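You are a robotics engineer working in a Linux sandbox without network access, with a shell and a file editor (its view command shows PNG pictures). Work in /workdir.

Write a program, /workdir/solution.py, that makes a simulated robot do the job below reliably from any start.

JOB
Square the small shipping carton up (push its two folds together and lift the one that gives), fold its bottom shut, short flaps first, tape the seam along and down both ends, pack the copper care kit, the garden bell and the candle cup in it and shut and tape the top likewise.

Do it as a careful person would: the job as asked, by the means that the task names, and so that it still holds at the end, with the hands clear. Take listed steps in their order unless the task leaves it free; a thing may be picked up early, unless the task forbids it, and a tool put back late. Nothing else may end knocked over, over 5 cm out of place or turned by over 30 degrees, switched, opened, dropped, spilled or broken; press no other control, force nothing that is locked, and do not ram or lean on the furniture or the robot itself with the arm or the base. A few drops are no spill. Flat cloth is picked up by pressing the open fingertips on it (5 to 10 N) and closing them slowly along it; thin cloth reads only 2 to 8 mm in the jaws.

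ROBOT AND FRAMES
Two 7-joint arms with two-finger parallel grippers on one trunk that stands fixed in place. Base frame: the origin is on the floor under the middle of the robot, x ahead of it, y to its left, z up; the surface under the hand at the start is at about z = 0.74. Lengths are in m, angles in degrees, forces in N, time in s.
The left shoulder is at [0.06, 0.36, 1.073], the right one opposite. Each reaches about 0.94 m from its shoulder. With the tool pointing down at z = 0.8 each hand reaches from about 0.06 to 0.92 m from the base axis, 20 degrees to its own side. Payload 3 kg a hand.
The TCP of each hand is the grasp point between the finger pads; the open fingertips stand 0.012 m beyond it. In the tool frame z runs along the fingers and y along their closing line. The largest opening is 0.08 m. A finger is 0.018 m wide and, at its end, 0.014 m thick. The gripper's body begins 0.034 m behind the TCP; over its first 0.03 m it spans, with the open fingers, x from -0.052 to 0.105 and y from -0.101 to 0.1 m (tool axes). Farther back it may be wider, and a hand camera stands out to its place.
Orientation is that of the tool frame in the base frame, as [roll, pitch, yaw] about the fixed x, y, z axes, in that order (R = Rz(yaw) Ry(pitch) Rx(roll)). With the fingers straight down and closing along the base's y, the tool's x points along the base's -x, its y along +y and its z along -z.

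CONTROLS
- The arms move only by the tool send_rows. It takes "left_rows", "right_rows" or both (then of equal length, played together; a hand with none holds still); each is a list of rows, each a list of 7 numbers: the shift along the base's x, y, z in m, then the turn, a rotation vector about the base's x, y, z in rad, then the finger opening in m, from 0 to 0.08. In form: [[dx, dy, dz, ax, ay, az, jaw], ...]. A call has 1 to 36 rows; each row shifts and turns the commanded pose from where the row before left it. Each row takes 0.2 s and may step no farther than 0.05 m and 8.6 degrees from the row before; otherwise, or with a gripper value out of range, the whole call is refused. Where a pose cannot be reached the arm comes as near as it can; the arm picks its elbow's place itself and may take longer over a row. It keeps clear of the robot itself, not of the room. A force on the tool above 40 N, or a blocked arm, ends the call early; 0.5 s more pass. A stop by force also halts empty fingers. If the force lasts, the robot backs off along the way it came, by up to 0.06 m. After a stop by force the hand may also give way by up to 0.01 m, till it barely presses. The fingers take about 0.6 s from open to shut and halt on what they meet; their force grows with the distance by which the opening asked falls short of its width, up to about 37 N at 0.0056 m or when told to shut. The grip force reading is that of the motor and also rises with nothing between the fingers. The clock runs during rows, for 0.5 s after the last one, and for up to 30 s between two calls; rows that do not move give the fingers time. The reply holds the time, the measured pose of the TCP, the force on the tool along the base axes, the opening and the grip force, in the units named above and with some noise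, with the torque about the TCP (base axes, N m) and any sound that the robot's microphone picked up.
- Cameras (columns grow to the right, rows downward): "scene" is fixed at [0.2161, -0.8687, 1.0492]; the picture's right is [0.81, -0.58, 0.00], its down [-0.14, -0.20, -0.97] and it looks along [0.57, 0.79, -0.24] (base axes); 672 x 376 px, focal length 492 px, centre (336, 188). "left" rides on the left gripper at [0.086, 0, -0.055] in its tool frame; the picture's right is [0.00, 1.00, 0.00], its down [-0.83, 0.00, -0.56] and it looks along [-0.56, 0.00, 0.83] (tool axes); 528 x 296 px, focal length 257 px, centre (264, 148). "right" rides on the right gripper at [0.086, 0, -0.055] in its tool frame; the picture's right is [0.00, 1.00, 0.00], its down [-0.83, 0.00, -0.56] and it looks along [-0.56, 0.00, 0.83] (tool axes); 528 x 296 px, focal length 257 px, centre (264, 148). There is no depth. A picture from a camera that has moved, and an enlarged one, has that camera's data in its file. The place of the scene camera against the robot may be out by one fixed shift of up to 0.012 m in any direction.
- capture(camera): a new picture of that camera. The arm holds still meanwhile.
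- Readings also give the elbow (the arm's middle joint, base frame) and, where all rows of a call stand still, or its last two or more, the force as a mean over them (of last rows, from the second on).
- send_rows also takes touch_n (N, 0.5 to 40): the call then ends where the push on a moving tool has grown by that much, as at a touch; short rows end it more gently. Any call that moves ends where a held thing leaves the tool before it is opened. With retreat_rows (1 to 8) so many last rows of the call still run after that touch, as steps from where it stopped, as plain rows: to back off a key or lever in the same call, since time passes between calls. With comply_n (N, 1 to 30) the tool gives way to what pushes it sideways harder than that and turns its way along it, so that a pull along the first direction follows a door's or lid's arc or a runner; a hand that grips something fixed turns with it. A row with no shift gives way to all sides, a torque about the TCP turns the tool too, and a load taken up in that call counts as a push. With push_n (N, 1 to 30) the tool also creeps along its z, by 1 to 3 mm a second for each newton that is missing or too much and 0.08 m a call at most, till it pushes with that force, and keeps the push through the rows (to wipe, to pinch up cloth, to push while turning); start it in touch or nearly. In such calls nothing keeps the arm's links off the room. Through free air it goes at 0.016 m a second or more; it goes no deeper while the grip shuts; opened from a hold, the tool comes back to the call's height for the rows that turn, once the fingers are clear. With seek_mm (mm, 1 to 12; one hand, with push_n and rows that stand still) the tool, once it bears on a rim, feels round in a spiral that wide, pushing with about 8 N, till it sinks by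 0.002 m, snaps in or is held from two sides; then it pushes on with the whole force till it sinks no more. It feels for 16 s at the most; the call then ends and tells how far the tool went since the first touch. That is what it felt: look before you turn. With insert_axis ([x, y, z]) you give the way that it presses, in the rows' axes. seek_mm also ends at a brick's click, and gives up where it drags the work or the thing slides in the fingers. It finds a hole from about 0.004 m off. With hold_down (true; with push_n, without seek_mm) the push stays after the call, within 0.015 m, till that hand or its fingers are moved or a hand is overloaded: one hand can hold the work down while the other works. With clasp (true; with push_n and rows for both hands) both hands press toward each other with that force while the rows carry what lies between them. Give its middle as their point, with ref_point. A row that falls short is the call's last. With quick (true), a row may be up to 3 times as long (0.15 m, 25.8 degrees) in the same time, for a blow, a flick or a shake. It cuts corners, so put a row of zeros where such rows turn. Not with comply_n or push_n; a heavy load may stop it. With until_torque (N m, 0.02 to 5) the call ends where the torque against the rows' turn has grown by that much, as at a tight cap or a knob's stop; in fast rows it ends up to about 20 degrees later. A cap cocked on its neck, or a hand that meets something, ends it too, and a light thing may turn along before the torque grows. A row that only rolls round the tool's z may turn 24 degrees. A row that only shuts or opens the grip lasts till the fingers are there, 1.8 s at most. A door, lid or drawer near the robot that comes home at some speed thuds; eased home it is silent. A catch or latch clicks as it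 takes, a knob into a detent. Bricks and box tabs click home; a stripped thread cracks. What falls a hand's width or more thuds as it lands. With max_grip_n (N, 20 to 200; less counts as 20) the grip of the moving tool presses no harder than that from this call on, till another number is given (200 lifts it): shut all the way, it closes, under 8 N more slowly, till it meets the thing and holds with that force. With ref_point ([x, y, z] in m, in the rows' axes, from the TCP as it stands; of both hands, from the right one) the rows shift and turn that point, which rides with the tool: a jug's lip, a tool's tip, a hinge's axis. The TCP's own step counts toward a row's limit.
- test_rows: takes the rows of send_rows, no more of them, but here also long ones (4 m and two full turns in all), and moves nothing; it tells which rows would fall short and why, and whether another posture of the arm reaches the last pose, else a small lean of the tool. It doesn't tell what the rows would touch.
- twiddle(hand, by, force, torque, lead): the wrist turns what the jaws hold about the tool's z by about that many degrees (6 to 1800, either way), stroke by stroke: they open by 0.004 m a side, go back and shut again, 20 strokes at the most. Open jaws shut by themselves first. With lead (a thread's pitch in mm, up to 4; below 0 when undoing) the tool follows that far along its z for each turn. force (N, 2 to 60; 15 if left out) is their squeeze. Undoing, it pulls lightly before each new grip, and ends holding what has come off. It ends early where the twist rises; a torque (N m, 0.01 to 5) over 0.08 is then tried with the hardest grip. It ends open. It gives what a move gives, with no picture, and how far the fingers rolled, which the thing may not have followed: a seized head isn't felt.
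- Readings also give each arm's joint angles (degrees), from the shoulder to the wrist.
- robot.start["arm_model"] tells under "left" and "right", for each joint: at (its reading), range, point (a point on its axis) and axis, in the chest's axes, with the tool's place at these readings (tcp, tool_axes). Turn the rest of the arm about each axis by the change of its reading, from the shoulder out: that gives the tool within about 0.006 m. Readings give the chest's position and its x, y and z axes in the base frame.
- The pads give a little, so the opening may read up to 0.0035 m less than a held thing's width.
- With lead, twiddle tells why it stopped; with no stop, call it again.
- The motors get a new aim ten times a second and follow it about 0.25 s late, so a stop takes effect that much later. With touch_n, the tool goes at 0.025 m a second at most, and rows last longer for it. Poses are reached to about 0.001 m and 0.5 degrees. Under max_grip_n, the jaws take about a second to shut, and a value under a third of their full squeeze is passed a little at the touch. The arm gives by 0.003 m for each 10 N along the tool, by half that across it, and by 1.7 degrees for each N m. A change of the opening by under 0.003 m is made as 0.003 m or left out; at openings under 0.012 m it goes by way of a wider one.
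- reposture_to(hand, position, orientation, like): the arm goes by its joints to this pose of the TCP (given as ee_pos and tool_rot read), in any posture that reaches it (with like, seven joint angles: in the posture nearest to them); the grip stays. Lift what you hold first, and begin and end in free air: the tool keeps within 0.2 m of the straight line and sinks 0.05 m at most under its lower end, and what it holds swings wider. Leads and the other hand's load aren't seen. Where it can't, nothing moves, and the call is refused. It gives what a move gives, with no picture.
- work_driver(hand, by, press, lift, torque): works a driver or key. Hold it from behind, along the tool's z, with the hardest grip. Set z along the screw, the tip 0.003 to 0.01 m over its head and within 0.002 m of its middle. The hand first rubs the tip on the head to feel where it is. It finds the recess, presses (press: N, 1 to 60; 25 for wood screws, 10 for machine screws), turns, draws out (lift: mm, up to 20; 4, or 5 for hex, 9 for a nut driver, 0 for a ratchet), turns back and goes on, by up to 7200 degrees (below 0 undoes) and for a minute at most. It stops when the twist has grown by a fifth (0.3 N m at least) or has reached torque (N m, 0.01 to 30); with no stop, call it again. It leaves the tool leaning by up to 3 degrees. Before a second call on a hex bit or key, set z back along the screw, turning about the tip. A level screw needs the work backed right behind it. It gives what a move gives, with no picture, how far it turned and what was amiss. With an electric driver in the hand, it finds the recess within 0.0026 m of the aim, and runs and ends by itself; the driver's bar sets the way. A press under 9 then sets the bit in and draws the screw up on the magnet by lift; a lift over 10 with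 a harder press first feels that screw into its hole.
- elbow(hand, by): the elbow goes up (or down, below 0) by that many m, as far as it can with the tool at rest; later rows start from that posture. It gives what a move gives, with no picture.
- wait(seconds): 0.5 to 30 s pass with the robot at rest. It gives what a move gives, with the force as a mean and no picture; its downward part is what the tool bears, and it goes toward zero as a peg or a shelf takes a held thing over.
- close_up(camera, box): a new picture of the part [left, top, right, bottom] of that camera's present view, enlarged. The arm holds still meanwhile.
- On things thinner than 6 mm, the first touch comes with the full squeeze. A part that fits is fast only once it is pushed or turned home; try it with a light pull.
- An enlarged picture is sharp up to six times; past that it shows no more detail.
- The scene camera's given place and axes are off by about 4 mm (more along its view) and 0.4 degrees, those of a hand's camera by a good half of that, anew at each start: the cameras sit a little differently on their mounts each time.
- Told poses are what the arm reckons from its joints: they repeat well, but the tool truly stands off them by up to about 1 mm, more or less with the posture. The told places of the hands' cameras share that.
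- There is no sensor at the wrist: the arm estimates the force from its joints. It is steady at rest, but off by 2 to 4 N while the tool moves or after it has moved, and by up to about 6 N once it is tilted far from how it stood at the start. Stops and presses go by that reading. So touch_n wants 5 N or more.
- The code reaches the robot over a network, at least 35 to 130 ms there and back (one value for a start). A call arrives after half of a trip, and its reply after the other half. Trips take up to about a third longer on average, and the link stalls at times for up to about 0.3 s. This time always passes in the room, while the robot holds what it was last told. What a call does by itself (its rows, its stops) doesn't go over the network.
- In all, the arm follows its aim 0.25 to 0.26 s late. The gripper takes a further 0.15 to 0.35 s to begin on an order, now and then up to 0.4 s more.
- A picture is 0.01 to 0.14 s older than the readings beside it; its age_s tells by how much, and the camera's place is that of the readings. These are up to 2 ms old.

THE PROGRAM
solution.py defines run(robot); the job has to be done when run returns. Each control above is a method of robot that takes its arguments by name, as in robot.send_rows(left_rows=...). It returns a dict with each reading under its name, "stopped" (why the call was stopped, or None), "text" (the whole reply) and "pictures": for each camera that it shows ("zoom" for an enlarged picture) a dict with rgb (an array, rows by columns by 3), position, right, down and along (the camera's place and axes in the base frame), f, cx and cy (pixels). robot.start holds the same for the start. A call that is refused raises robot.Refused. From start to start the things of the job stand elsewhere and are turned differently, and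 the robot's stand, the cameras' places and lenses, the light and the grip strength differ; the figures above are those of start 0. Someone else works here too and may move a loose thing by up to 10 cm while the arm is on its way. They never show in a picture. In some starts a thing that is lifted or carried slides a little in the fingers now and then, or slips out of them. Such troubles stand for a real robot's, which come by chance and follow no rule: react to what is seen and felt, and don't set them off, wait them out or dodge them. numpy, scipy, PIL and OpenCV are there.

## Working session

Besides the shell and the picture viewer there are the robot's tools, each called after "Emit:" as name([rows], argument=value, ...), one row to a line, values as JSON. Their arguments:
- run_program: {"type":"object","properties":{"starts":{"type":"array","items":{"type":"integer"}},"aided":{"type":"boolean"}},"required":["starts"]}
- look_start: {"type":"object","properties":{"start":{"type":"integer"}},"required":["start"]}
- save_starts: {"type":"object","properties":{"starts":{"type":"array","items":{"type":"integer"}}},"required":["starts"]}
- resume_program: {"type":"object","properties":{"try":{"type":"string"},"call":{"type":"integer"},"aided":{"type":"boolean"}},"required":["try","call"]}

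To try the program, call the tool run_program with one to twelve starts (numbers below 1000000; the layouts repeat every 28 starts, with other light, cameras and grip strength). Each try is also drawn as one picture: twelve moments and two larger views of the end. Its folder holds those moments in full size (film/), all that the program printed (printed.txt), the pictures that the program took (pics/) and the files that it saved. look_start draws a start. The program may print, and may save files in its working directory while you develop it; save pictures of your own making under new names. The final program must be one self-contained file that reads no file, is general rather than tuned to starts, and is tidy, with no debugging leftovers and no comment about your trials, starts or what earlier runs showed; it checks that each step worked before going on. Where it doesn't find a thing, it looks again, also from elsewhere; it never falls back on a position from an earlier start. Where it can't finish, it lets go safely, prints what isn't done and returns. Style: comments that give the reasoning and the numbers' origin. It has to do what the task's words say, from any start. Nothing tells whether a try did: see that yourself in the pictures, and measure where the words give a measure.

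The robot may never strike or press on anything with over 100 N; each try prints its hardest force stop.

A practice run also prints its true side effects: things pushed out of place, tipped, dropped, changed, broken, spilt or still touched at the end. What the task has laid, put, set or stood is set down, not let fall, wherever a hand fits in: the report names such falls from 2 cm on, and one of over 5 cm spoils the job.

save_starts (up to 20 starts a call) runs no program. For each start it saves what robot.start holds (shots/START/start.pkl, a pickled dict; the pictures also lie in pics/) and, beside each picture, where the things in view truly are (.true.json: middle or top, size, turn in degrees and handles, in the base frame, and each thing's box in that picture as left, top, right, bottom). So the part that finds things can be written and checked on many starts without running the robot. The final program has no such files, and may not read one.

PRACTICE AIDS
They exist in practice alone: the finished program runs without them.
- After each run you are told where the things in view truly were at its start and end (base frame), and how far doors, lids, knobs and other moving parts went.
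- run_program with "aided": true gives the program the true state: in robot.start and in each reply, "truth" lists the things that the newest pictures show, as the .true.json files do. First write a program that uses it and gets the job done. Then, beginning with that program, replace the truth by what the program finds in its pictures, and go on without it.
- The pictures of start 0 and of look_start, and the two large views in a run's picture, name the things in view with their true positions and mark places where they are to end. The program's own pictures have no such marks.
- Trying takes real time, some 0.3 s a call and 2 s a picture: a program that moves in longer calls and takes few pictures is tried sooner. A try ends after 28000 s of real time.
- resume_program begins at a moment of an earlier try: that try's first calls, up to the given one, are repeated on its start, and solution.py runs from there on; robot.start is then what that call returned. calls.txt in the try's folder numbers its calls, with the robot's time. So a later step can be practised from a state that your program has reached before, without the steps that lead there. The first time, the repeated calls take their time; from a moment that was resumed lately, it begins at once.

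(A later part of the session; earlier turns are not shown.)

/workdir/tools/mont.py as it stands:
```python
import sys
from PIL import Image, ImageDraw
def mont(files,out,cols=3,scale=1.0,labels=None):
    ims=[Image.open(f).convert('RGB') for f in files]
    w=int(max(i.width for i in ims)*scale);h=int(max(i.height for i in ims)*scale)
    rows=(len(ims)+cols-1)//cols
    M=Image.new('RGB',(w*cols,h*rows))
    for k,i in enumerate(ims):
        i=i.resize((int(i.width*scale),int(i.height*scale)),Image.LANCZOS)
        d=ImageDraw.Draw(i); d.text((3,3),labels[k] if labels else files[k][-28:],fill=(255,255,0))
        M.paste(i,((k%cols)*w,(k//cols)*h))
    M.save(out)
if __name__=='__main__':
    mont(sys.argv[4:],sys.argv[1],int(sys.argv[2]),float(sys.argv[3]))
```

View /workdir/v/a.png

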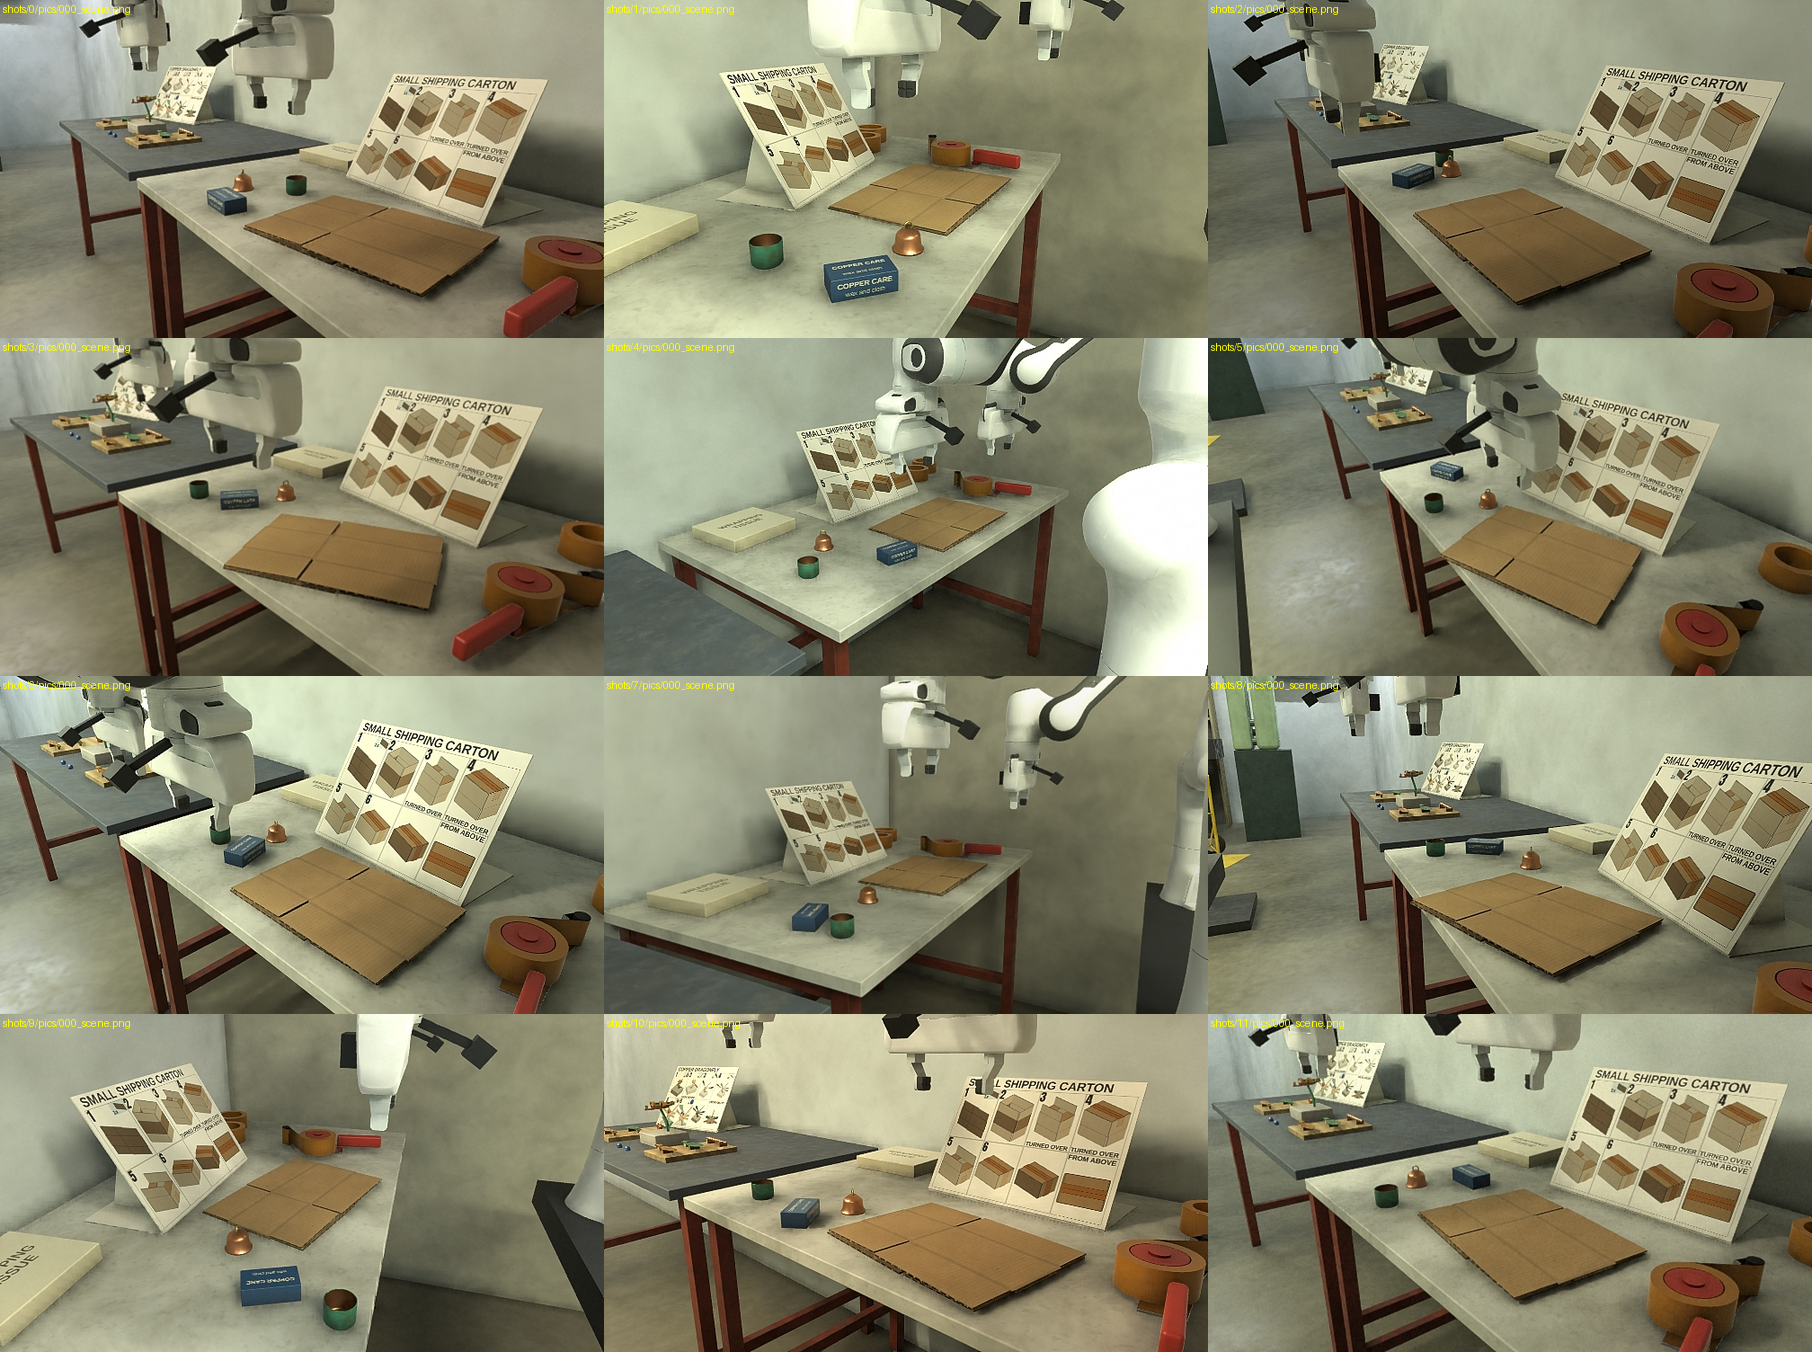

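```bash
cd /workdir; cat > solution.py <<'E'
import numpy as np
from scipy.spatial.transform import Rotation as Rot
from PIL import Image
def run(robot):
    r=robot.close_up(camera='scene',box=[385,75,615,255])
    print(r['text'])
    r=robot.close_up(camera='scene',box=[400,85,520,170])
    r=robot.close_up(camera='scene',box=[490,90,610,175])
    r=robot.close_up(camera='scene',box=[385,150,505,235])
    r=robot.close_up(camera='scene',box=[470,165,590,250])
    r=robot.close_up(camera='scene',box=[260,200,560,340])
    r=robot.send_rows(right_rows=[[0.02,-0.035,0.005,0,0,0,0.08]]*10)
    print(r['text']); print(r.keys()); print(r['pictures'].keys())
    r=robot.capture(camera='right')
    print(r['truth'])
    r=robot.close_up(camera='right',box=[164,20,364,240])
    r=robot.send_rows(right_rows=[[0.01,0,-0.01,0,0,0,0.08]]*10)
    r=robot.close_up(camera='right',box=[100,0,428,240])
    print(r['truth'])
E
```

```text
(no output)
```

Emit:
run_program(starts=[0], aided=true)

```text
start 0: the program ran to its end; ended at 5 s after 11 calls; force stops 0; side effects: none; picture: runs/003_start0/film.png
truly, at the start (base frame, m): small shipping carton middle [0.715, -0.266, 0.742], turned -80.0 degrees; copper care kit middle [0.596, -0.058, 0.756], turned -92.0 degrees; small shipping carton inside top [0.667, -0.275, 0.818], turned -80.0 degrees; garden bell middle [0.69, 0.044, 0.765], turned 49.0 degrees; candle cup middle [0.774, -0.06, 0.759], turned 167.0 degrees; small shipping carton front bottom flap middle [0.623, -0.283, 0.742], turned to 0.0 degrees (shut 90.0, open 0.0); small shipping carton back bottom flap middle [0.65, -0.431, 0.751], turned to 0.0 degrees (shut 90.0, open 0.0); small shipping carton left bottom flap middle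 [0.621, -0.248, 0.748], turned to 0.0 degrees (shut 90.0, open 0.0); small shipping carton right bottom flap middle [0.66, -0.464, 0.744], turned to -0.0 degrees (shut 90.0, open 0.0); small shipping carton left wall middle [0.709, -0.232, 0.748], turned to 2.0 degrees (shut 90.0, open 0.0); small shipping carton back wall middle [0.742, -0.414, 0.751], turned to 178.0 degrees (shut 90.0, open 0.0); small shipping carton right wall middle [0.748, -0.449, 0.744], turned to 2.0 degrees (shut 90.0, open 0.0); small shipping carton left top flap middle [0.798, -0.216, 0.748], turned to 0.0 degrees (shut 90.0, open 0.0); small shipping carton front top flap middle [0.808, -0.25, 0.742], turned to 0.0 degrees (shut 90.0, open 0.0); small shipping carton back top flap middle [0.834, -0.397, 0.751], turned to 0.0 degrees (shut 90.0, open 0.0); small shipping carton right top flap middle [0.837, -0.432, 0.744], turned to -0.0 degrees (shut 90.0, open 0.0)
truly, at the end (base frame, m): small shipping carton middle [0.715, -0.266, 0.742], turned -80.0 degrees; copper care kit middle [0.596, -0.058, 0.756], turned -92.0 degrees; small shipping carton inside top [0.667, -0.275, 0.818], turned -80.0 degrees; garden bell middle [0.69, 0.044, 0.765], turned 49.0 degrees; candle cup middle [0.774, -0.06, 0.759], turned 167.0 degrees; red tape gun middle [0.785, -0.643, 0.769], turned 1.0 degrees; small shipping carton right wall middle [0.748, -0.449, 0.744], turned to 2.0 degrees (shut 90.0, open 0.0); small shipping carton right bottom flap middle [0.66, -0.464, 0.744], turned to -0.0 degrees (shut 90.0, open 0.0); packing tape roll middle [1.06, -0.66, 0.764], turned -90.0 degrees; small shipping carton right top flap middle [0.837, -0.432, 0.744], turned to -0.0 degrees (shut 90.0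, open 0.0); small shipping carton back wall middle [0.742, -0.414, 0.751], turned to 178.0 degrees (shut 90.0, open 0.0); small shipping carton back bottom flap middle [0.65, -0.431, 0.751], turned to 0.0 degrees (shut 90.0, open 0.0); small shipping carton back top flap middle [0.834, -0.397, 0.751], turned to 0.0 degrees (shut 90.0, open 0.0); packing tape roll middle [1.11, -0.79, 0.764], turned -90.0 degrees; small shipping carton left bottom flap middle [0.621, -0.248, 0.748], turned to 0.0 degrees (shut 90.0, open 0.0)
truly, parts that move: small shipping carton front bottom flap turns from 90 (shut) to 0 (open) degrees: 0 at the start, 0 to 0 on the way, 0 at the end; small shipping carton back bottom flap turns from 90 (shut) to 0 (open) degrees: 0 at the start, 0 to 0 on the way, 0 at the end; small shipping carton left bottom flap turns from 90 (shut) to 0 (open) degrees: 0 at the start, 0 to 0 on the way, 0 at the end; small shipping carton right bottom flap turns from 90 (shut) to 0 (open) degrees: -0 at the start, -0 to -0 on the way, -0 at the end; small shipping carton left wall turns from 90 (shut) to 0 (open) degrees: 2 at the start, 2 to 2 on the way, 2 at the end; small shipping carton back wall turns from 90 (shut) to 0 (open) degrees: 178 at the start, 178 to 178 on the way, 178 at the end; small shipping carton right wall turns from 90 (shut) to 0 (open) degrees: 2 at the start, 2 to 2 on the way, 2 at the end; small shipping carton left top flap turns from 90 (shut) to 0 (open) degrees: 0 at the start, 0 to 0 on the way, 0 at the end
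0, 'foot_top_z': [0.74, 0.772]}, {'name': 'small shipping carton inside', 'top': [0.667, -0.275, 0.818], 'size': [0.208, 0.138], 'yaw': -80.0}, {'name': 'garden bell', 'centre': [0.69, 0.044, 0.765], 'size': [0.053, 0.053, 0.051], 'yaw': 49.0, 'tilt': 0, 'foot_top_z': [0.74, 0.791]}, {'name': 'candle cup', 'centre': [0.774, -0.06, 0.759], 'size': [0.049, 0.048, 0.038], 'yaw': 167.0, 'tilt': 0, 'foot_top_z': [0.74, 0.778]}, {'name': 'red tape gun', 'centre': [0.785, -0.643, 0.769], 'size': [0.307, 0.125, 0.058], 'yaw': 1.0, 'tilt': 0, 'foot_top_z': [0.74, 0.798], 'handles': [[0.691, -0.662, 0.769]]}, {'name': 'small shipping carton right wall', 'centre': [0.748, -0.449, 0.744], 'moves': 'turns', 'axis': [-0.98, -0.18, 0.0], 'pivot': [0.735, -0.375, 0.743], 'now': 2.0, 'shut_open': [90.0, 0.0]}, {'name': 'small shipping carton right bottom flap', 'centre': [0.66, -0.464, 0.744], 'handles': [[0.626, -0.446, 0.744]], 'moves': 'turns', 'axis': [-0.18, 0.98, -0.03], 'pivot': [0.697, -0.458, 0.744], 'now': -0.0, 'shut_open': [90.0, 0.0]}, {'name': 'packing tape roll', 'centre': [1.06, -0.66, 0.764], 'size': [0.108, 0.108, 0.048], 'yaw': -90.0, 'tilt': 0, 'foot_top_z': [0.74, 0.788]}, {'name': 'small shipping carton right top flap', 'centre': [0.837, -0.432, 0.744], 'handles': [[0.866, -0.427, 0.744]], 'moves': 'turns', 'axis': [0.18, -0.98, 0.03], 'pivot': [0.799, -0.439, 0.744], 'now': -0.0, 'shut_open': [90.0, 0.0]}, {'name': 'small shipping carton back wall', 'centre': [0.742, -0.414, 0.751], 'moves': 'turns', 'axis': [-0.98, -0.18, 0.0], 'pivot': [0.762, -0.522, 0.749], 'now': 178.0, 'shut_open': [90.0, 0.0]}, {'name': 'small shipping carton back bottom flap', 'centre': [0.65, -0.431, 0.751], 'handles': [[0.627, -0.471, 0.751]], 'moves': 'turns', 'axis': [0.18, -0.98, 0.0],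 'pivot': [0.687, -0.424, 0.751], 'now': 0.0, 'shut_open': [90.0, 0.0]}, {'name': 'small shipping carton back top flap', 'centre': [0.834, -0.397, 0.751], 'handles': [[0.864, -0.392, 0.751]], 'moves': 'turns', 'axis': [-0.18, 0.98, 0.0], 'pivot': [0.797, -0.404, 0.751], 'now': 0.0, 'shut_open': [90.0, 0.0]}, {'name': 'packing tape roll', 'centre': [1.11, -0.79, 0.764], 'size': [0.108, 0.108, 0.048], 'yaw': -90.0, 'tilt': 0, 'foot_top_z': [0.74, 0.788]}, {'name': 'small shipping carton left bottom flap', 'centre': [0.621, -0.248, 0.748], 'handles': [[0.596, -0.277, 0.749]], 'moves': 'turns', 'axis': [0.18, -0.98, 0.03], 'pivot': [0.658, -0.241, 0.748], 'now': 0.0, 'shut_open': [90.0, 0.0]}]
```

```bash
cd /workdir; ls -R runs/003_start0 | head -60; cat runs/003_start0/calls.txt; head -c 2500 runs/003_start0/printed.txt
```

```text
runs/003_start0:
calls.txt
film
film.png
pics
printed.txt
solution.py

runs/003_start0/film:
00_0s.png
01_0s.png
02_0s.png
03_0s.png
04_0s.png
05_0s.png
06_5s.png
07_5s.png
08_5s.png
09_5s.png
10_5s.png
11_5s.png

runs/003_start0/pics:
000_left.json
000_left.png
000_right.json
000_right.png
000_scene.json
000_scene.png
001_zoom.json
001_zoom.png
002_zoom.json
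002_zoom.png
003_zoom.json
003_zoom.png
004_zoom.json
004_zoom.png
005_zoom.json
005_zoom.png
006_zoom.json
006_zoom.png
008_right.json
008_right.png
009_zoom.json
009_zoom.png
011_zoom.json
011_zoom.png
1 0.1 s close_up
2 0.1 s close_up
3 0.2 s close_up
4 0.2 s close_up
5 0.3 s close_up
6 0.4 s close_up
7 2.9 s send_rows
8 3.0 s capture
9 3.0 s close_up
10 4.6 s send_rows
11 4.7 s close_up
2.09 times; it has an f, cx and cy of its own
time: 2.9
left_ee_pos: [0.4828, 0.0521, 1.0336]
left_tool_rot: [-180.0, 0.0, -179.9]
left_ft_force: [-0.5, -0.6, -0.9]
left_torque: [0.06, 0.04, -0.03]
left_finger_gap: 0.08
left_grip_force: 0.1
left_joint angles: [31.8, -1.8, 4.2, 126.5, 0.1, 55.3, 36.1]
left_elbow: [0.1179, 0.317, 1.3909]
right_ee_pos: [0.7391, -0.701, 1.0364]
right_tool_rot: [179.8, -0.2, -180.0]
right_ft_force: [1.8, -1.9, -1.0]
right_torque: [0.24, 0.19, -0.18]
right_finger_gap: 0.08
right_grip_force: 0.0
right_joint angles: [-21.5, 44.8, -9.1, 57.2, 6.6, 78.7, -29.3]
right_elbow: [0.3158, -0.475, 1.24]
right joints allow a turn about the tool's z of: [160.0, -190.0]
chest position: [-0.0001, 0.0004, 1.073]
chest axes: [[1.0, -0.0001, 0.0001], [0.0001, 1.0, -0.0003], [-0.0001, 0.0003, 1.0]]
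dict_keys(['stopped', 'text', 'time', 'left_ee_pos', 'left_tool_rot', 'left_ft_force', 'left_torque', 'left_finger_gap', 'left_grip_force', 'left_joint angles', 'left_elbow', 'right_ee_pos', 'right_tool_rot', 'right_ft_force', 'right_torque', 'right_finger_gap', 'right_grip_force', 'right_joint angles', 'right_elbow', "right joints allow a turn about the tool's z of", 'chest position', 'chest axes', 'truth', 'pictures'])
dict_keys([])
[{'name': 'small shipping carton', 'centre': [0.715, -0.266, 0.742], 'size': [0.22, 0.111, 0.004], 'yaw': -80.0, 'tilt': 0, 'foot_top_z': [0.74, 0.743]}, {'name': 'copper care kit', 'centre': [0.596, -0.058, 0.756], 'size': [0.092, 0.05, 0.032], 'yaw': -92.0, 'tilt': 0, 'foot_top_z': [0.74, 0.772]}, {'name': 'small shipping carton inside', 'top': [0.667, -0.275, 0.818], 'size': [0.208, 0.138], 'yaw': -80.0}, {'name': 'garden bell', 'centre': [0.69, 0.044, 0.765], 'size': [0.053, 0.053, 0.051], 'yaw': 49.0, 'tilt': 0, 'foot_top_z': [0.74, 0.791]}, {'name': 'candle cup', 'centre': [0.774, -0.06, 0.759], 'size': [0.049, 0.048, 0.038], 'yaw': 167.0, 'tilt': 0, 'foot_top_z': [0.74, 0.778]}, {'name': 'red tape gun', 'centre': [0.785, -0.643, 0.769], 'size': [0.307, 0.125, 0.058], 'yaw': 1.0, 'tilt': 0, 'foot_top_z': [0.74, 0.798], 'handles': [[0.691, -0.662, 0.769]]}, {'name': 'small shipping carton right bottom flap', 'centre': [0.66, -0.464, 0.744], 'handles': [[0.626, -0.446, 0.744]], 'moves': 'turns', 'axis': [-0.18, 0.98, -0.03], 'pivot': [0.697, -0.458, 0.744], 'now': -0.0, 'shut_open': [90.0, 0.0]}, {'name': 'small shipping carton right wall', 'centre': [0.748, -0.449, 0.744], 'moves': 'turns', 'axis': [-0.98, -0.18, 0.0]
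```

View /workdir/runs/003_start0/film.png

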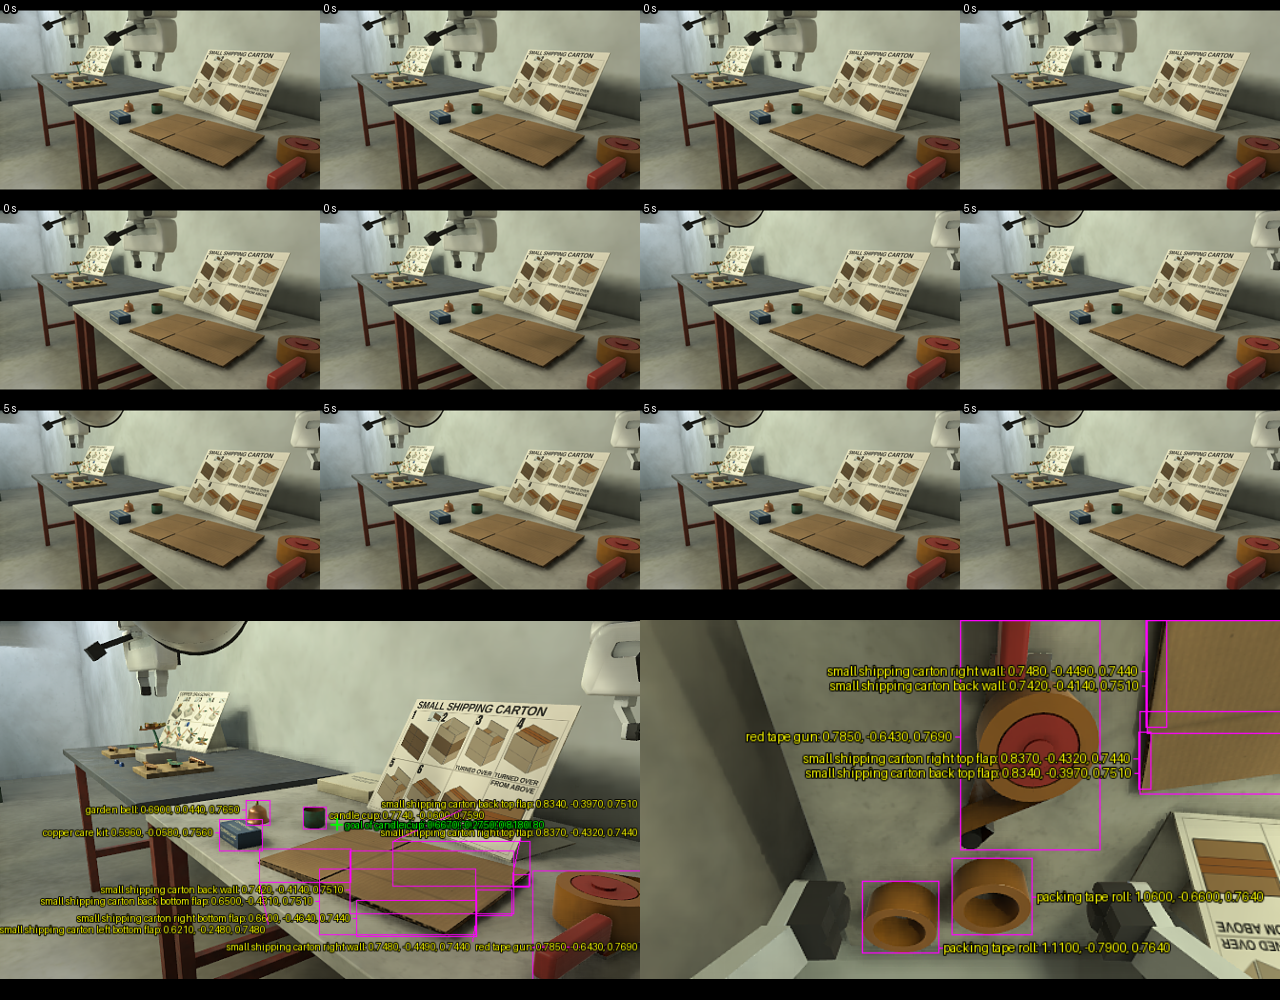

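```bash
cd /workdir; python3 tools/mont.py v/a.png 2 1.0 runs/003_start0/pics/00[1-6]_zoom.png runs/003_start0/pics/009_zoom.png runs/003_start0/pics/011_zoom.png; python3 -c "
from PIL import Image
import glob
for f in sorted(glob.glob('runs/003_start0/pics/*.png')): print(f,Image.open(f).size)"
```

```text
runs/003_start0/pics/000_left.png (528, 296)
runs/003_start0/pics/000_right.png (528, 296)
runs/003_start0/pics/000_scene.png (672, 376)
runs/003_start0/pics/001_zoom.png (672, 376)
runs/003_start0/pics/002_zoom.png (672, 376)
runs/003_start0/pics/003_zoom.png (672, 376)
runs/003_start0/pics/004_zoom.png (672, 376)
runs/003_start0/pics/005_zoom.png (672, 376)
runs/003_start0/pics/006_zoom.png (672, 376)
runs/003_start0/pics/008_right.png (528, 296)
runs/003_start0/pics/009_zoom.png (528, 296)
runs/003_start0/pics/011_zoom.png (528, 296)
```

View /workdir/v/a.png

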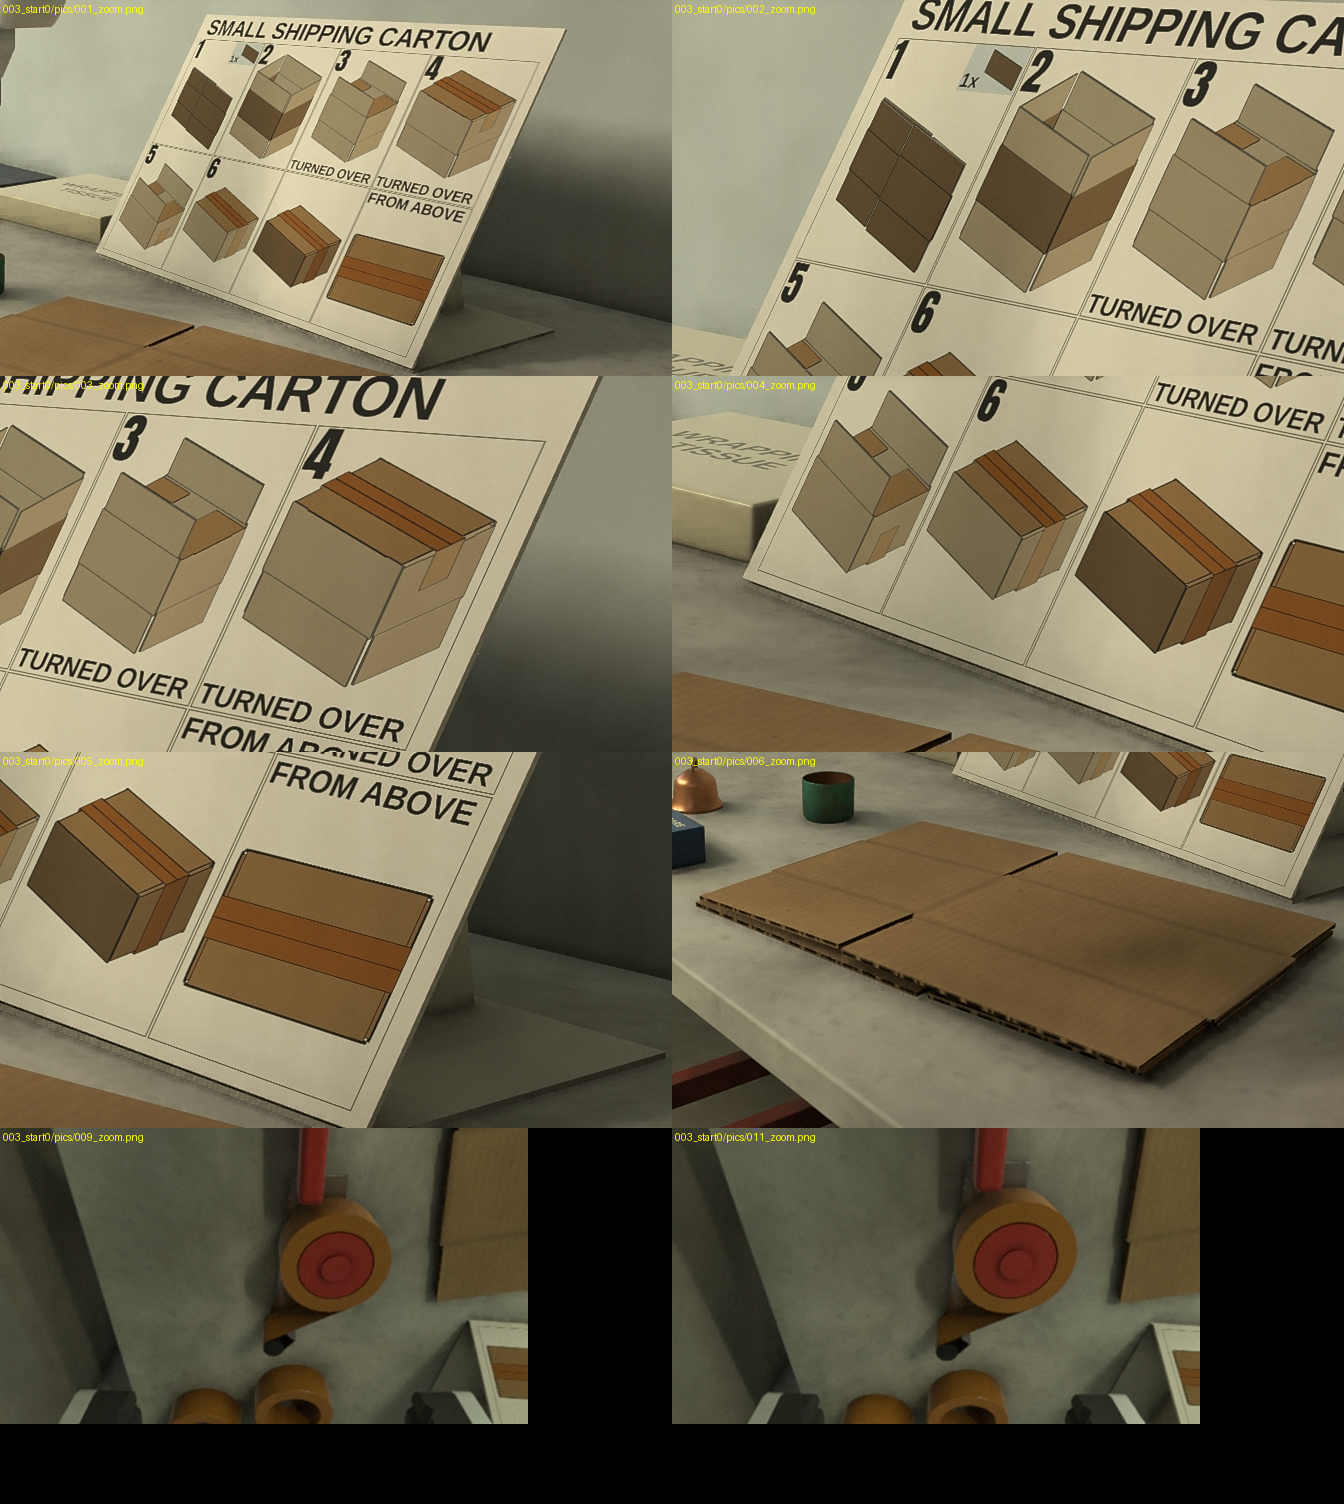

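```bash
cd /workdir; cat > tools/lib0.py <<'E'
import numpy as np, time
from scipy.spatial.transform import Rotation as Rot
from PIL import Image
np.set_printoptions(precision=4,suppress=True,linewidth=160)
def A(*a): return np.array(a if len(a)>1 else a[0],float)
def unit(v): v=np.asarray(v,float); return v/np.linalg.norm(v)
def rv(v): return Rot.from_rotvec(v).as_matrix()
def rot(axis,deg): return rv(unit(axis)*np.radians(deg))
def logR(R): return Rot.from_matrix(R).as_rotvec()
def frame(z,y=None,x=None):
    z=unit(z)
    if y is not None:
        y=np.asarray(y,float); y=unit(y-z*(y@z)); x=np.cross(y,z)
    else:
        x=np.asarray(x,float); x=unit(x-z*(x@z)); y=np.cross(z,x)
    return np.column_stack([x,y,z])
DOWN=np.diag([-1.,1,-1])
EX,EY,EZ=np.eye(3)
class Bot:
    def __init__(s,robot):
        s.r=robot; s.last=robot.start; s.cmd={}; s.jaw={}; s.truth={}
        s.note(robot.start)
        for h in 'LR': s.cmd[h]=s.pose(h); s.jaw[h]=s.gap(h)
    def n(s,h): return {'L':'left','R':'right'}[h]
    def note(s,r):
        if 'left_ee_pos' in r: s.last=r
        for t in r.get('truth',[]) or []: s.truth[t['name'].replace('small shipping carton','c').strip()]=t
        return r
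    def pose(s,h): return A(s.last[s.n(h)+'_ee_pos']),Rot.from_euler('xyz',s.last[s.n(h)+'_tool_rot'],degrees=True).as_matrix()
    def gap(s,h): return s.last[s.n(h)+'_finger_gap']
    def force(s,h): return A(s.last[s.n(h)+'_ft_force'])
    def q(s,h): return A(s.last[s.n(h)+'_joint angles'])
    def show(s,tag,hs='LR'):
        for h in hs:
            p,R=s.pose(h)
            print(f"[{s.last['time']:.1f}] {tag} {h} p={p} e={(p-s.cmd[h][0])*1000} eR={np.degrees(np.linalg.norm(logR(R@s.cmd[h][1].T))):.1f} F={s.force(h)} T={A(s.last[s.n(h)+'_torque'])} gap={s.gap(h)} gf={s.last[s.n(h)+'_grip_force']} q={s.q(h)} stop={s.last.get('stopped')}")
    def path(s,v=0.2,w=35,**kw):
        """kw: L=[(p,R,jaw)...], R=[...] waypoints, same count; None entries keep."""
        way={h:kw.pop(h) for h in 'LR' if h in kw}
        cur={h:(s.cmd[h][0].copy(),s.cmd[h][1].copy(),s.jaw[h]) for h in way}
        seq={h:[] for h in way}
        for k in range(len(next(iter(way.values())))):
            tg={};n=1
            for h in way:
                t=list(way[h][k])+[None]*3
                tg[h]=tuple(cur[h][i] if t[i] is None else t[i] for i in range(3))
                n=max(n,np.ceil(np.linalg.norm(tg[h][0]-cur[h][0])/min(v*0.2,0.049)-1e-6),np.ceil(np.degrees(np.linalg.norm(logR(tg[h][1]@cur[h][1].T)))/min(w*0.2,8.4)-1e-6))
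            n=int(n)
            for h in way:
                dp=(tg[h][0]-cur[h][0])/n; dr=logR(tg[h][1]@cur[h][1].T)/n
                for i in range(n): seq[h].append(list(dp)+list(dr)+[float(tg[h][2])])
                cur[h]=tg[h]
        N=len(next(iter(seq.values())))
        for i in range(0,N,36):
            r=s.note(s.r.send_rows(**{s.n(h)+'_rows':[[float(x) for x in row] for row in seq[h][i:i+36]] for h in way},**kw))
            for h in way:
                p,R=s.cmd[h]
                for row in seq[h][i:i+36]: p=p+row[:3]; R=rv(row[3:6])@R
                s.cmd[h]=(p,R); s.jaw[h]=seq[h][i:i+36][-1][6]
            if r['stopped']:
                print('STOPPED',r['stopped'])
                for h in way: s.cmd[h]=s.pose(h)
                return r
        return r
    def go(s,h,p=None,R=None,jaw=None,**kw): return s.path(**{h:[(None if p is None else A(p),R,jaw)]},**kw)
    def cap(s,cam):
        r=s.note(s.r.capture(camera=cam)); return r['pictures'][cam]
    def zoom(s,cam,box):
        r=s.note(s.r.close_up(camera=cam,box=[int(b) for b in box])); return r['pictures']['zoom']
    def repost(s,h,p,R,like=None):
        kw={} if like is None else {'like':[float(x) for x in like]}
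        r=s.note(s.r.reposture_to(hand=s.n(h),position=[float(x) for x in p],orientation=[float(x) for x in Rot.from_matrix(R).as_euler('xyz',degrees=True)],**kw))
        s.cmd[h]=(A(p),R); return r
def proj(pic,P):
    d=np.asarray(P,float)-A(pic['position'])
    z=d@A(pic['along'])
    return np.stack([pic['cx']+pic['f']*(d@A(pic['right']))/z,pic['cy']+pic['f']*(d@A(pic['down']))/z],-1)
CAMP=A(0.086,0,-0.055); CAMZ=unit([-0.5625,0,0.8268])
def campose(eye,target,right):
    """tool pose that puts hand camera at eye looking at target"""
    C=frame(A(target)-A(eye),y=right)      # x = up
    Ct=frame(CAMZ,y=[0,1,0])
    R=C@Ct.T
    return A(eye)-R@CAMP,R
E
cat > tools/mk.sh <<'E'
#!/bin/bash
cd /workdir; cat tools/lib0.py "$@" > solution.py; python3 -m py_compile solution.py
E
chmod +x tools/mk.sh; mkdir -p ex; cat > ex/e1.py <<'E'
def run(robot):
    b=Bot(robot)
    g=A(0.785,-0.643,0.769)
    def look(eye,tg,right,z=2):
        p,R=campose(eye,tg,right)
        b.go('R',p,R); b.show('look','R')
        pic=b.cap('right')
        if z: b.zoom('right',[264-264/z,148-148/z,264+264/z,148+148/z])
    look(g+[0,0,0.3],g,[0,1,0],1.5)
    look(g+[0.1,0,0.26],g+[0.1,0,0],[0,1,0],3)
    look(g+[-0.1,0,0.26],g+[-0.1,0,0],[0,1,0],3)
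    look(g+[0.05,0.2,0.2],g+[0.05,0,0],[1,0,0],2.5)
    look(g+[0.1,0.22,0.12],g+[0.1,0,0],[1,0,0],3)
    look(g+[0,0,0.3],g,[0,1,0],0)
    look(g+[0.05,-0.15,0.2],g+[0.05,0,0],[-1,0,0],2.5)
    look(g+[0.1,-0.15,0.13],g+[0.1,0,0],[-1,0,0],3)
E
tools/mk.sh ex/e1.py
```

```text
(no output)
```

Emit:
run_program(starts=[0])

```text
start 0: the program ran to its end; ended at 21 s after 23 calls; force stops 0; side effects: none; picture: runs/004_start0/film.png
truly, at the start (base frame, m): small shipping carton middle [0.715, -0.266, 0.742], turned -80.0 degrees; copper care kit middle [0.596, -0.058, 0.756], turned -92.0 degrees; small shipping carton inside top [0.667, -0.275, 0.818], turned -80.0 degrees; garden bell middle [0.69, 0.044, 0.765], turned 49.0 degrees; candle cup middle [0.774, -0.06, 0.759], turned 167.0 degrees; small shipping carton front bottom flap middle [0.623, -0.283, 0.742], turned to 0.0 degrees (shut 90.0, open 0.0); small shipping carton back bottom flap middle [0.65, -0.431, 0.751], turned to 0.0 degrees (shut 90.0, open 0.0); small shipping carton left bottom flap middle [0.621, -0.248, 0.748], turned to 0.0 degrees (shut 90.0, open 0.0); small shipping carton right bottom flap middle [0.66, -0.464, 0.744], turned to -0.0 degrees (shut 90.0, open 0.0); small shipping carton left wall middle [0.709, -0.232, 0.748], turned to 2.0 degrees (shut 90.0, open 0.0); small shipping carton back wall middle [0.742, -0.414, 0.751], turned to 178.0 degrees (shut 90.0, open 0.0); small shipping carton right wall middle [0.748, -0.449, 0.744], turned to 2.0 degrees (shut 90.0, open 0.0); small shipping carton left top flap middle [0.798, -0.216, 0.748], turned to 0.0 degrees (shut 90.0, open 0.0); small shipping carton front top flap middle [0.808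, -0.25, 0.742], turned to 0.0 degrees (shut 90.0, open 0.0); small shipping carton back top flap middle [0.834, -0.397, 0.751], turned to 0.0 degrees (shut 90.0, open 0.0); small shipping carton right top flap middle [0.837, -0.432, 0.744], turned to -0.0 degrees (shut 90.0, open 0.0)
truly, at the end (base frame, m): small shipping carton middle [0.715, -0.266, 0.742], turned -80.0 degrees; copper care kit middle [0.596, -0.058, 0.756], turned -92.0 degrees; small shipping carton inside top [0.667, -0.275, 0.818], turned -80.0 degrees; garden bell middle [0.69, 0.044, 0.765], turned 49.0 degrees; candle cup middle [0.774, -0.06, 0.759], turned 167.0 degrees; red tape gun middle [0.785, -0.643, 0.769], turned 1.0 degrees; small shipping carton right bottom flap middle [0.66, -0.464, 0.744], turned to -0.0 degrees (shut 90.0, open 0.0); small shipping carton right wall middle [0.748, -0.449, 0.744], turned to 2.0 degrees (shut 90.0, open 0.0); small shipping carton back bottom flap middle [0.65, -0.431, 0.751], turned to 0.0 degrees (shut 90.0, open 0.0); small shipping carton back wall middle [0.742, -0.414, 0.751], turned to 178.0 degrees (shut 90.0, open 0.0); small shipping carton right top flap middle [0.837, -0.432, 0.744], turned to -0.0 degrees (shut 90.0, open 0.0); small shipping carton back top flap middle [0.834, -0.397, 0.751], turned to 0.0 degrees (shut 90.0, open 0.0); small shipping carton front bottom flap middle [0.623, -0.283, 0.742], turned to 0.0 degrees (shut 90.0, open 0.0); packing tape roll middle [1.06, -0.66, 0.764], turned -90.0 degrees; small shipping carton left bottom flap middle [0.621, -0.248, 0.748], turned to 0.0 degrees (shut 90.0, open 0.0); small shipping carton left wall middle [0.709, -0.232, 0.748], turned to 2.0 degrees (shut 90.0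, open 0.0)
truly, parts that move: small shipping carton front bottom flap turns from 90 (shut) to 0 (open) degrees: 0 at the start, 0 to 0 on the way, 0 at the end; small shipping carton back bottom flap turns from 90 (shut) to 0 (open) degrees: 0 at the start, 0 to 0 on the way, 0 at the end; small shipping carton left bottom flap turns from 90 (shut) to 0 (open) degrees: 0 at the start, 0 to 0 on the way, 0 at the end; small shipping carton right bottom flap turns from 90 (shut) to 0 (open) degrees: -0 at the start, -0 to -0 on the way, -0 at the end; small shipping carton left wall turns from 90 (shut) to 0 (open) degrees: 2 at the start, 2 to 2 on the way, 2 at the end; small shipping carton back wall turns from 90 (shut) to 0 (open) degrees: 178 at the start, 178 to 178 on the way, 178 at the end; small shipping carton right wall turns from 90 (shut) to 0 (open) degrees: 2 at the start, 2 to 2 on the way, 2 at the end; small shipping carton left top flap turns from 90 (shut) to 0 (open) degrees: 0 at the start, 0 to 0 on the way, 0 at the end
[2.6] look R p=[ 0.7389 -0.5557  0.9784] e=[-86.2672  87.3      3.2488] eR=10.4 F=[ 0.8 -2.8 -0.5] T=[ 0.44  0.24 -0.07] gap=0.08 gf=0.0 q=[-12.1  60.9  -5.9  34.4  -1.3 107.7 -16.1] stop=None
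[3.5] look R p=[ 0.7408 -0.5557  0.9784] e=[-184.3672   87.3      43.2488] eR=10.4 F=[ 2.  -1.2 -0.6] T=[0.28 0.15 0.06] gap=0.08 gf=0.0 q=[-12.7  66.1  -5.4  24.9  -1.5 112.  -16.1] stop=None
[6.6] look R p=[ 0.5396 -0.5556  0.978 ] e=[-185.5672   87.4      42.8488] eR=10.4 F=[-0.4 -1.3 -1.7] T=[ 0.31  0.05 -0.06] gap=0.08 gf=0.0 q=[-10.5  14.1  -9.5 112.1  -5.9  76.5 -17.6] stop=None
[11.0] look R p=[ 0.6488 -0.4507  0.9729] e=[-186.2      87.0636   41.8586] eR=10.5 F=[ 0.4 -1.6 -0.5] T=[ 0.37  0.02 -0.13] gap=0.08 gf=0.1 q=[  9.7  14.7 -14.4 116.3 -23.1  50.2 100.7] stop=None
[12.4] look R p=[ 0.6993 -0.4375  0.9221] e=[-185.7      87.1236   42.7771] eR=10.2 F=[ 1.4 -0.1 -2.3] T=[ 0.    0.1  -0.01] gap=0.08 gf=0.0 q=[ 16.6  29.5 -17.5 104.8 -36.8  53.7 115.2] stop=None
[16.3] look R p=[ 0.64   -0.5561  1.0178] e=[-185.1672   86.9      42.6488] eR=10.3 F=[ 0.4 -2.9 -1.1] T=[ 0.29  0.21 -0.14] gap=0.08 gf=0.0 q=[-16.2  28.9  -0.3  83.2  -6.3  91.  -15.6] stop=None
[19.7] look R p=[ 0.6499 -0.6171  0.9606] e=[-185.1      87.457    42.5787] eR=10.3 F=[ 0.4 -3.3 -1.4] T=[0.32 0.01 0.07] gap=0.08 gf=0.0 q=[ -38.9   26.6   14.4   98.6    6.1   61.2 -119.1] stop=None
[20.9] look R p=[ 0.6999 -0.6087  0.9104] e=[-185.1      87.0728   42.5105] eR=10.1 F=[ 0.7 -3.  -1.5] T=[0.27 0.1  0.01] gap=0.08 gf=0.0 q=[ -39.5   42.2   17.    82.    11.9   68.7 -121.4] stop=None
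```

```bash
cd /workdir; python3 tools/mont.py v/a.png 3 1.1 $(ls runs/004_start0/pics/*.png | tail -n +4)
```

```text
(no output)
```

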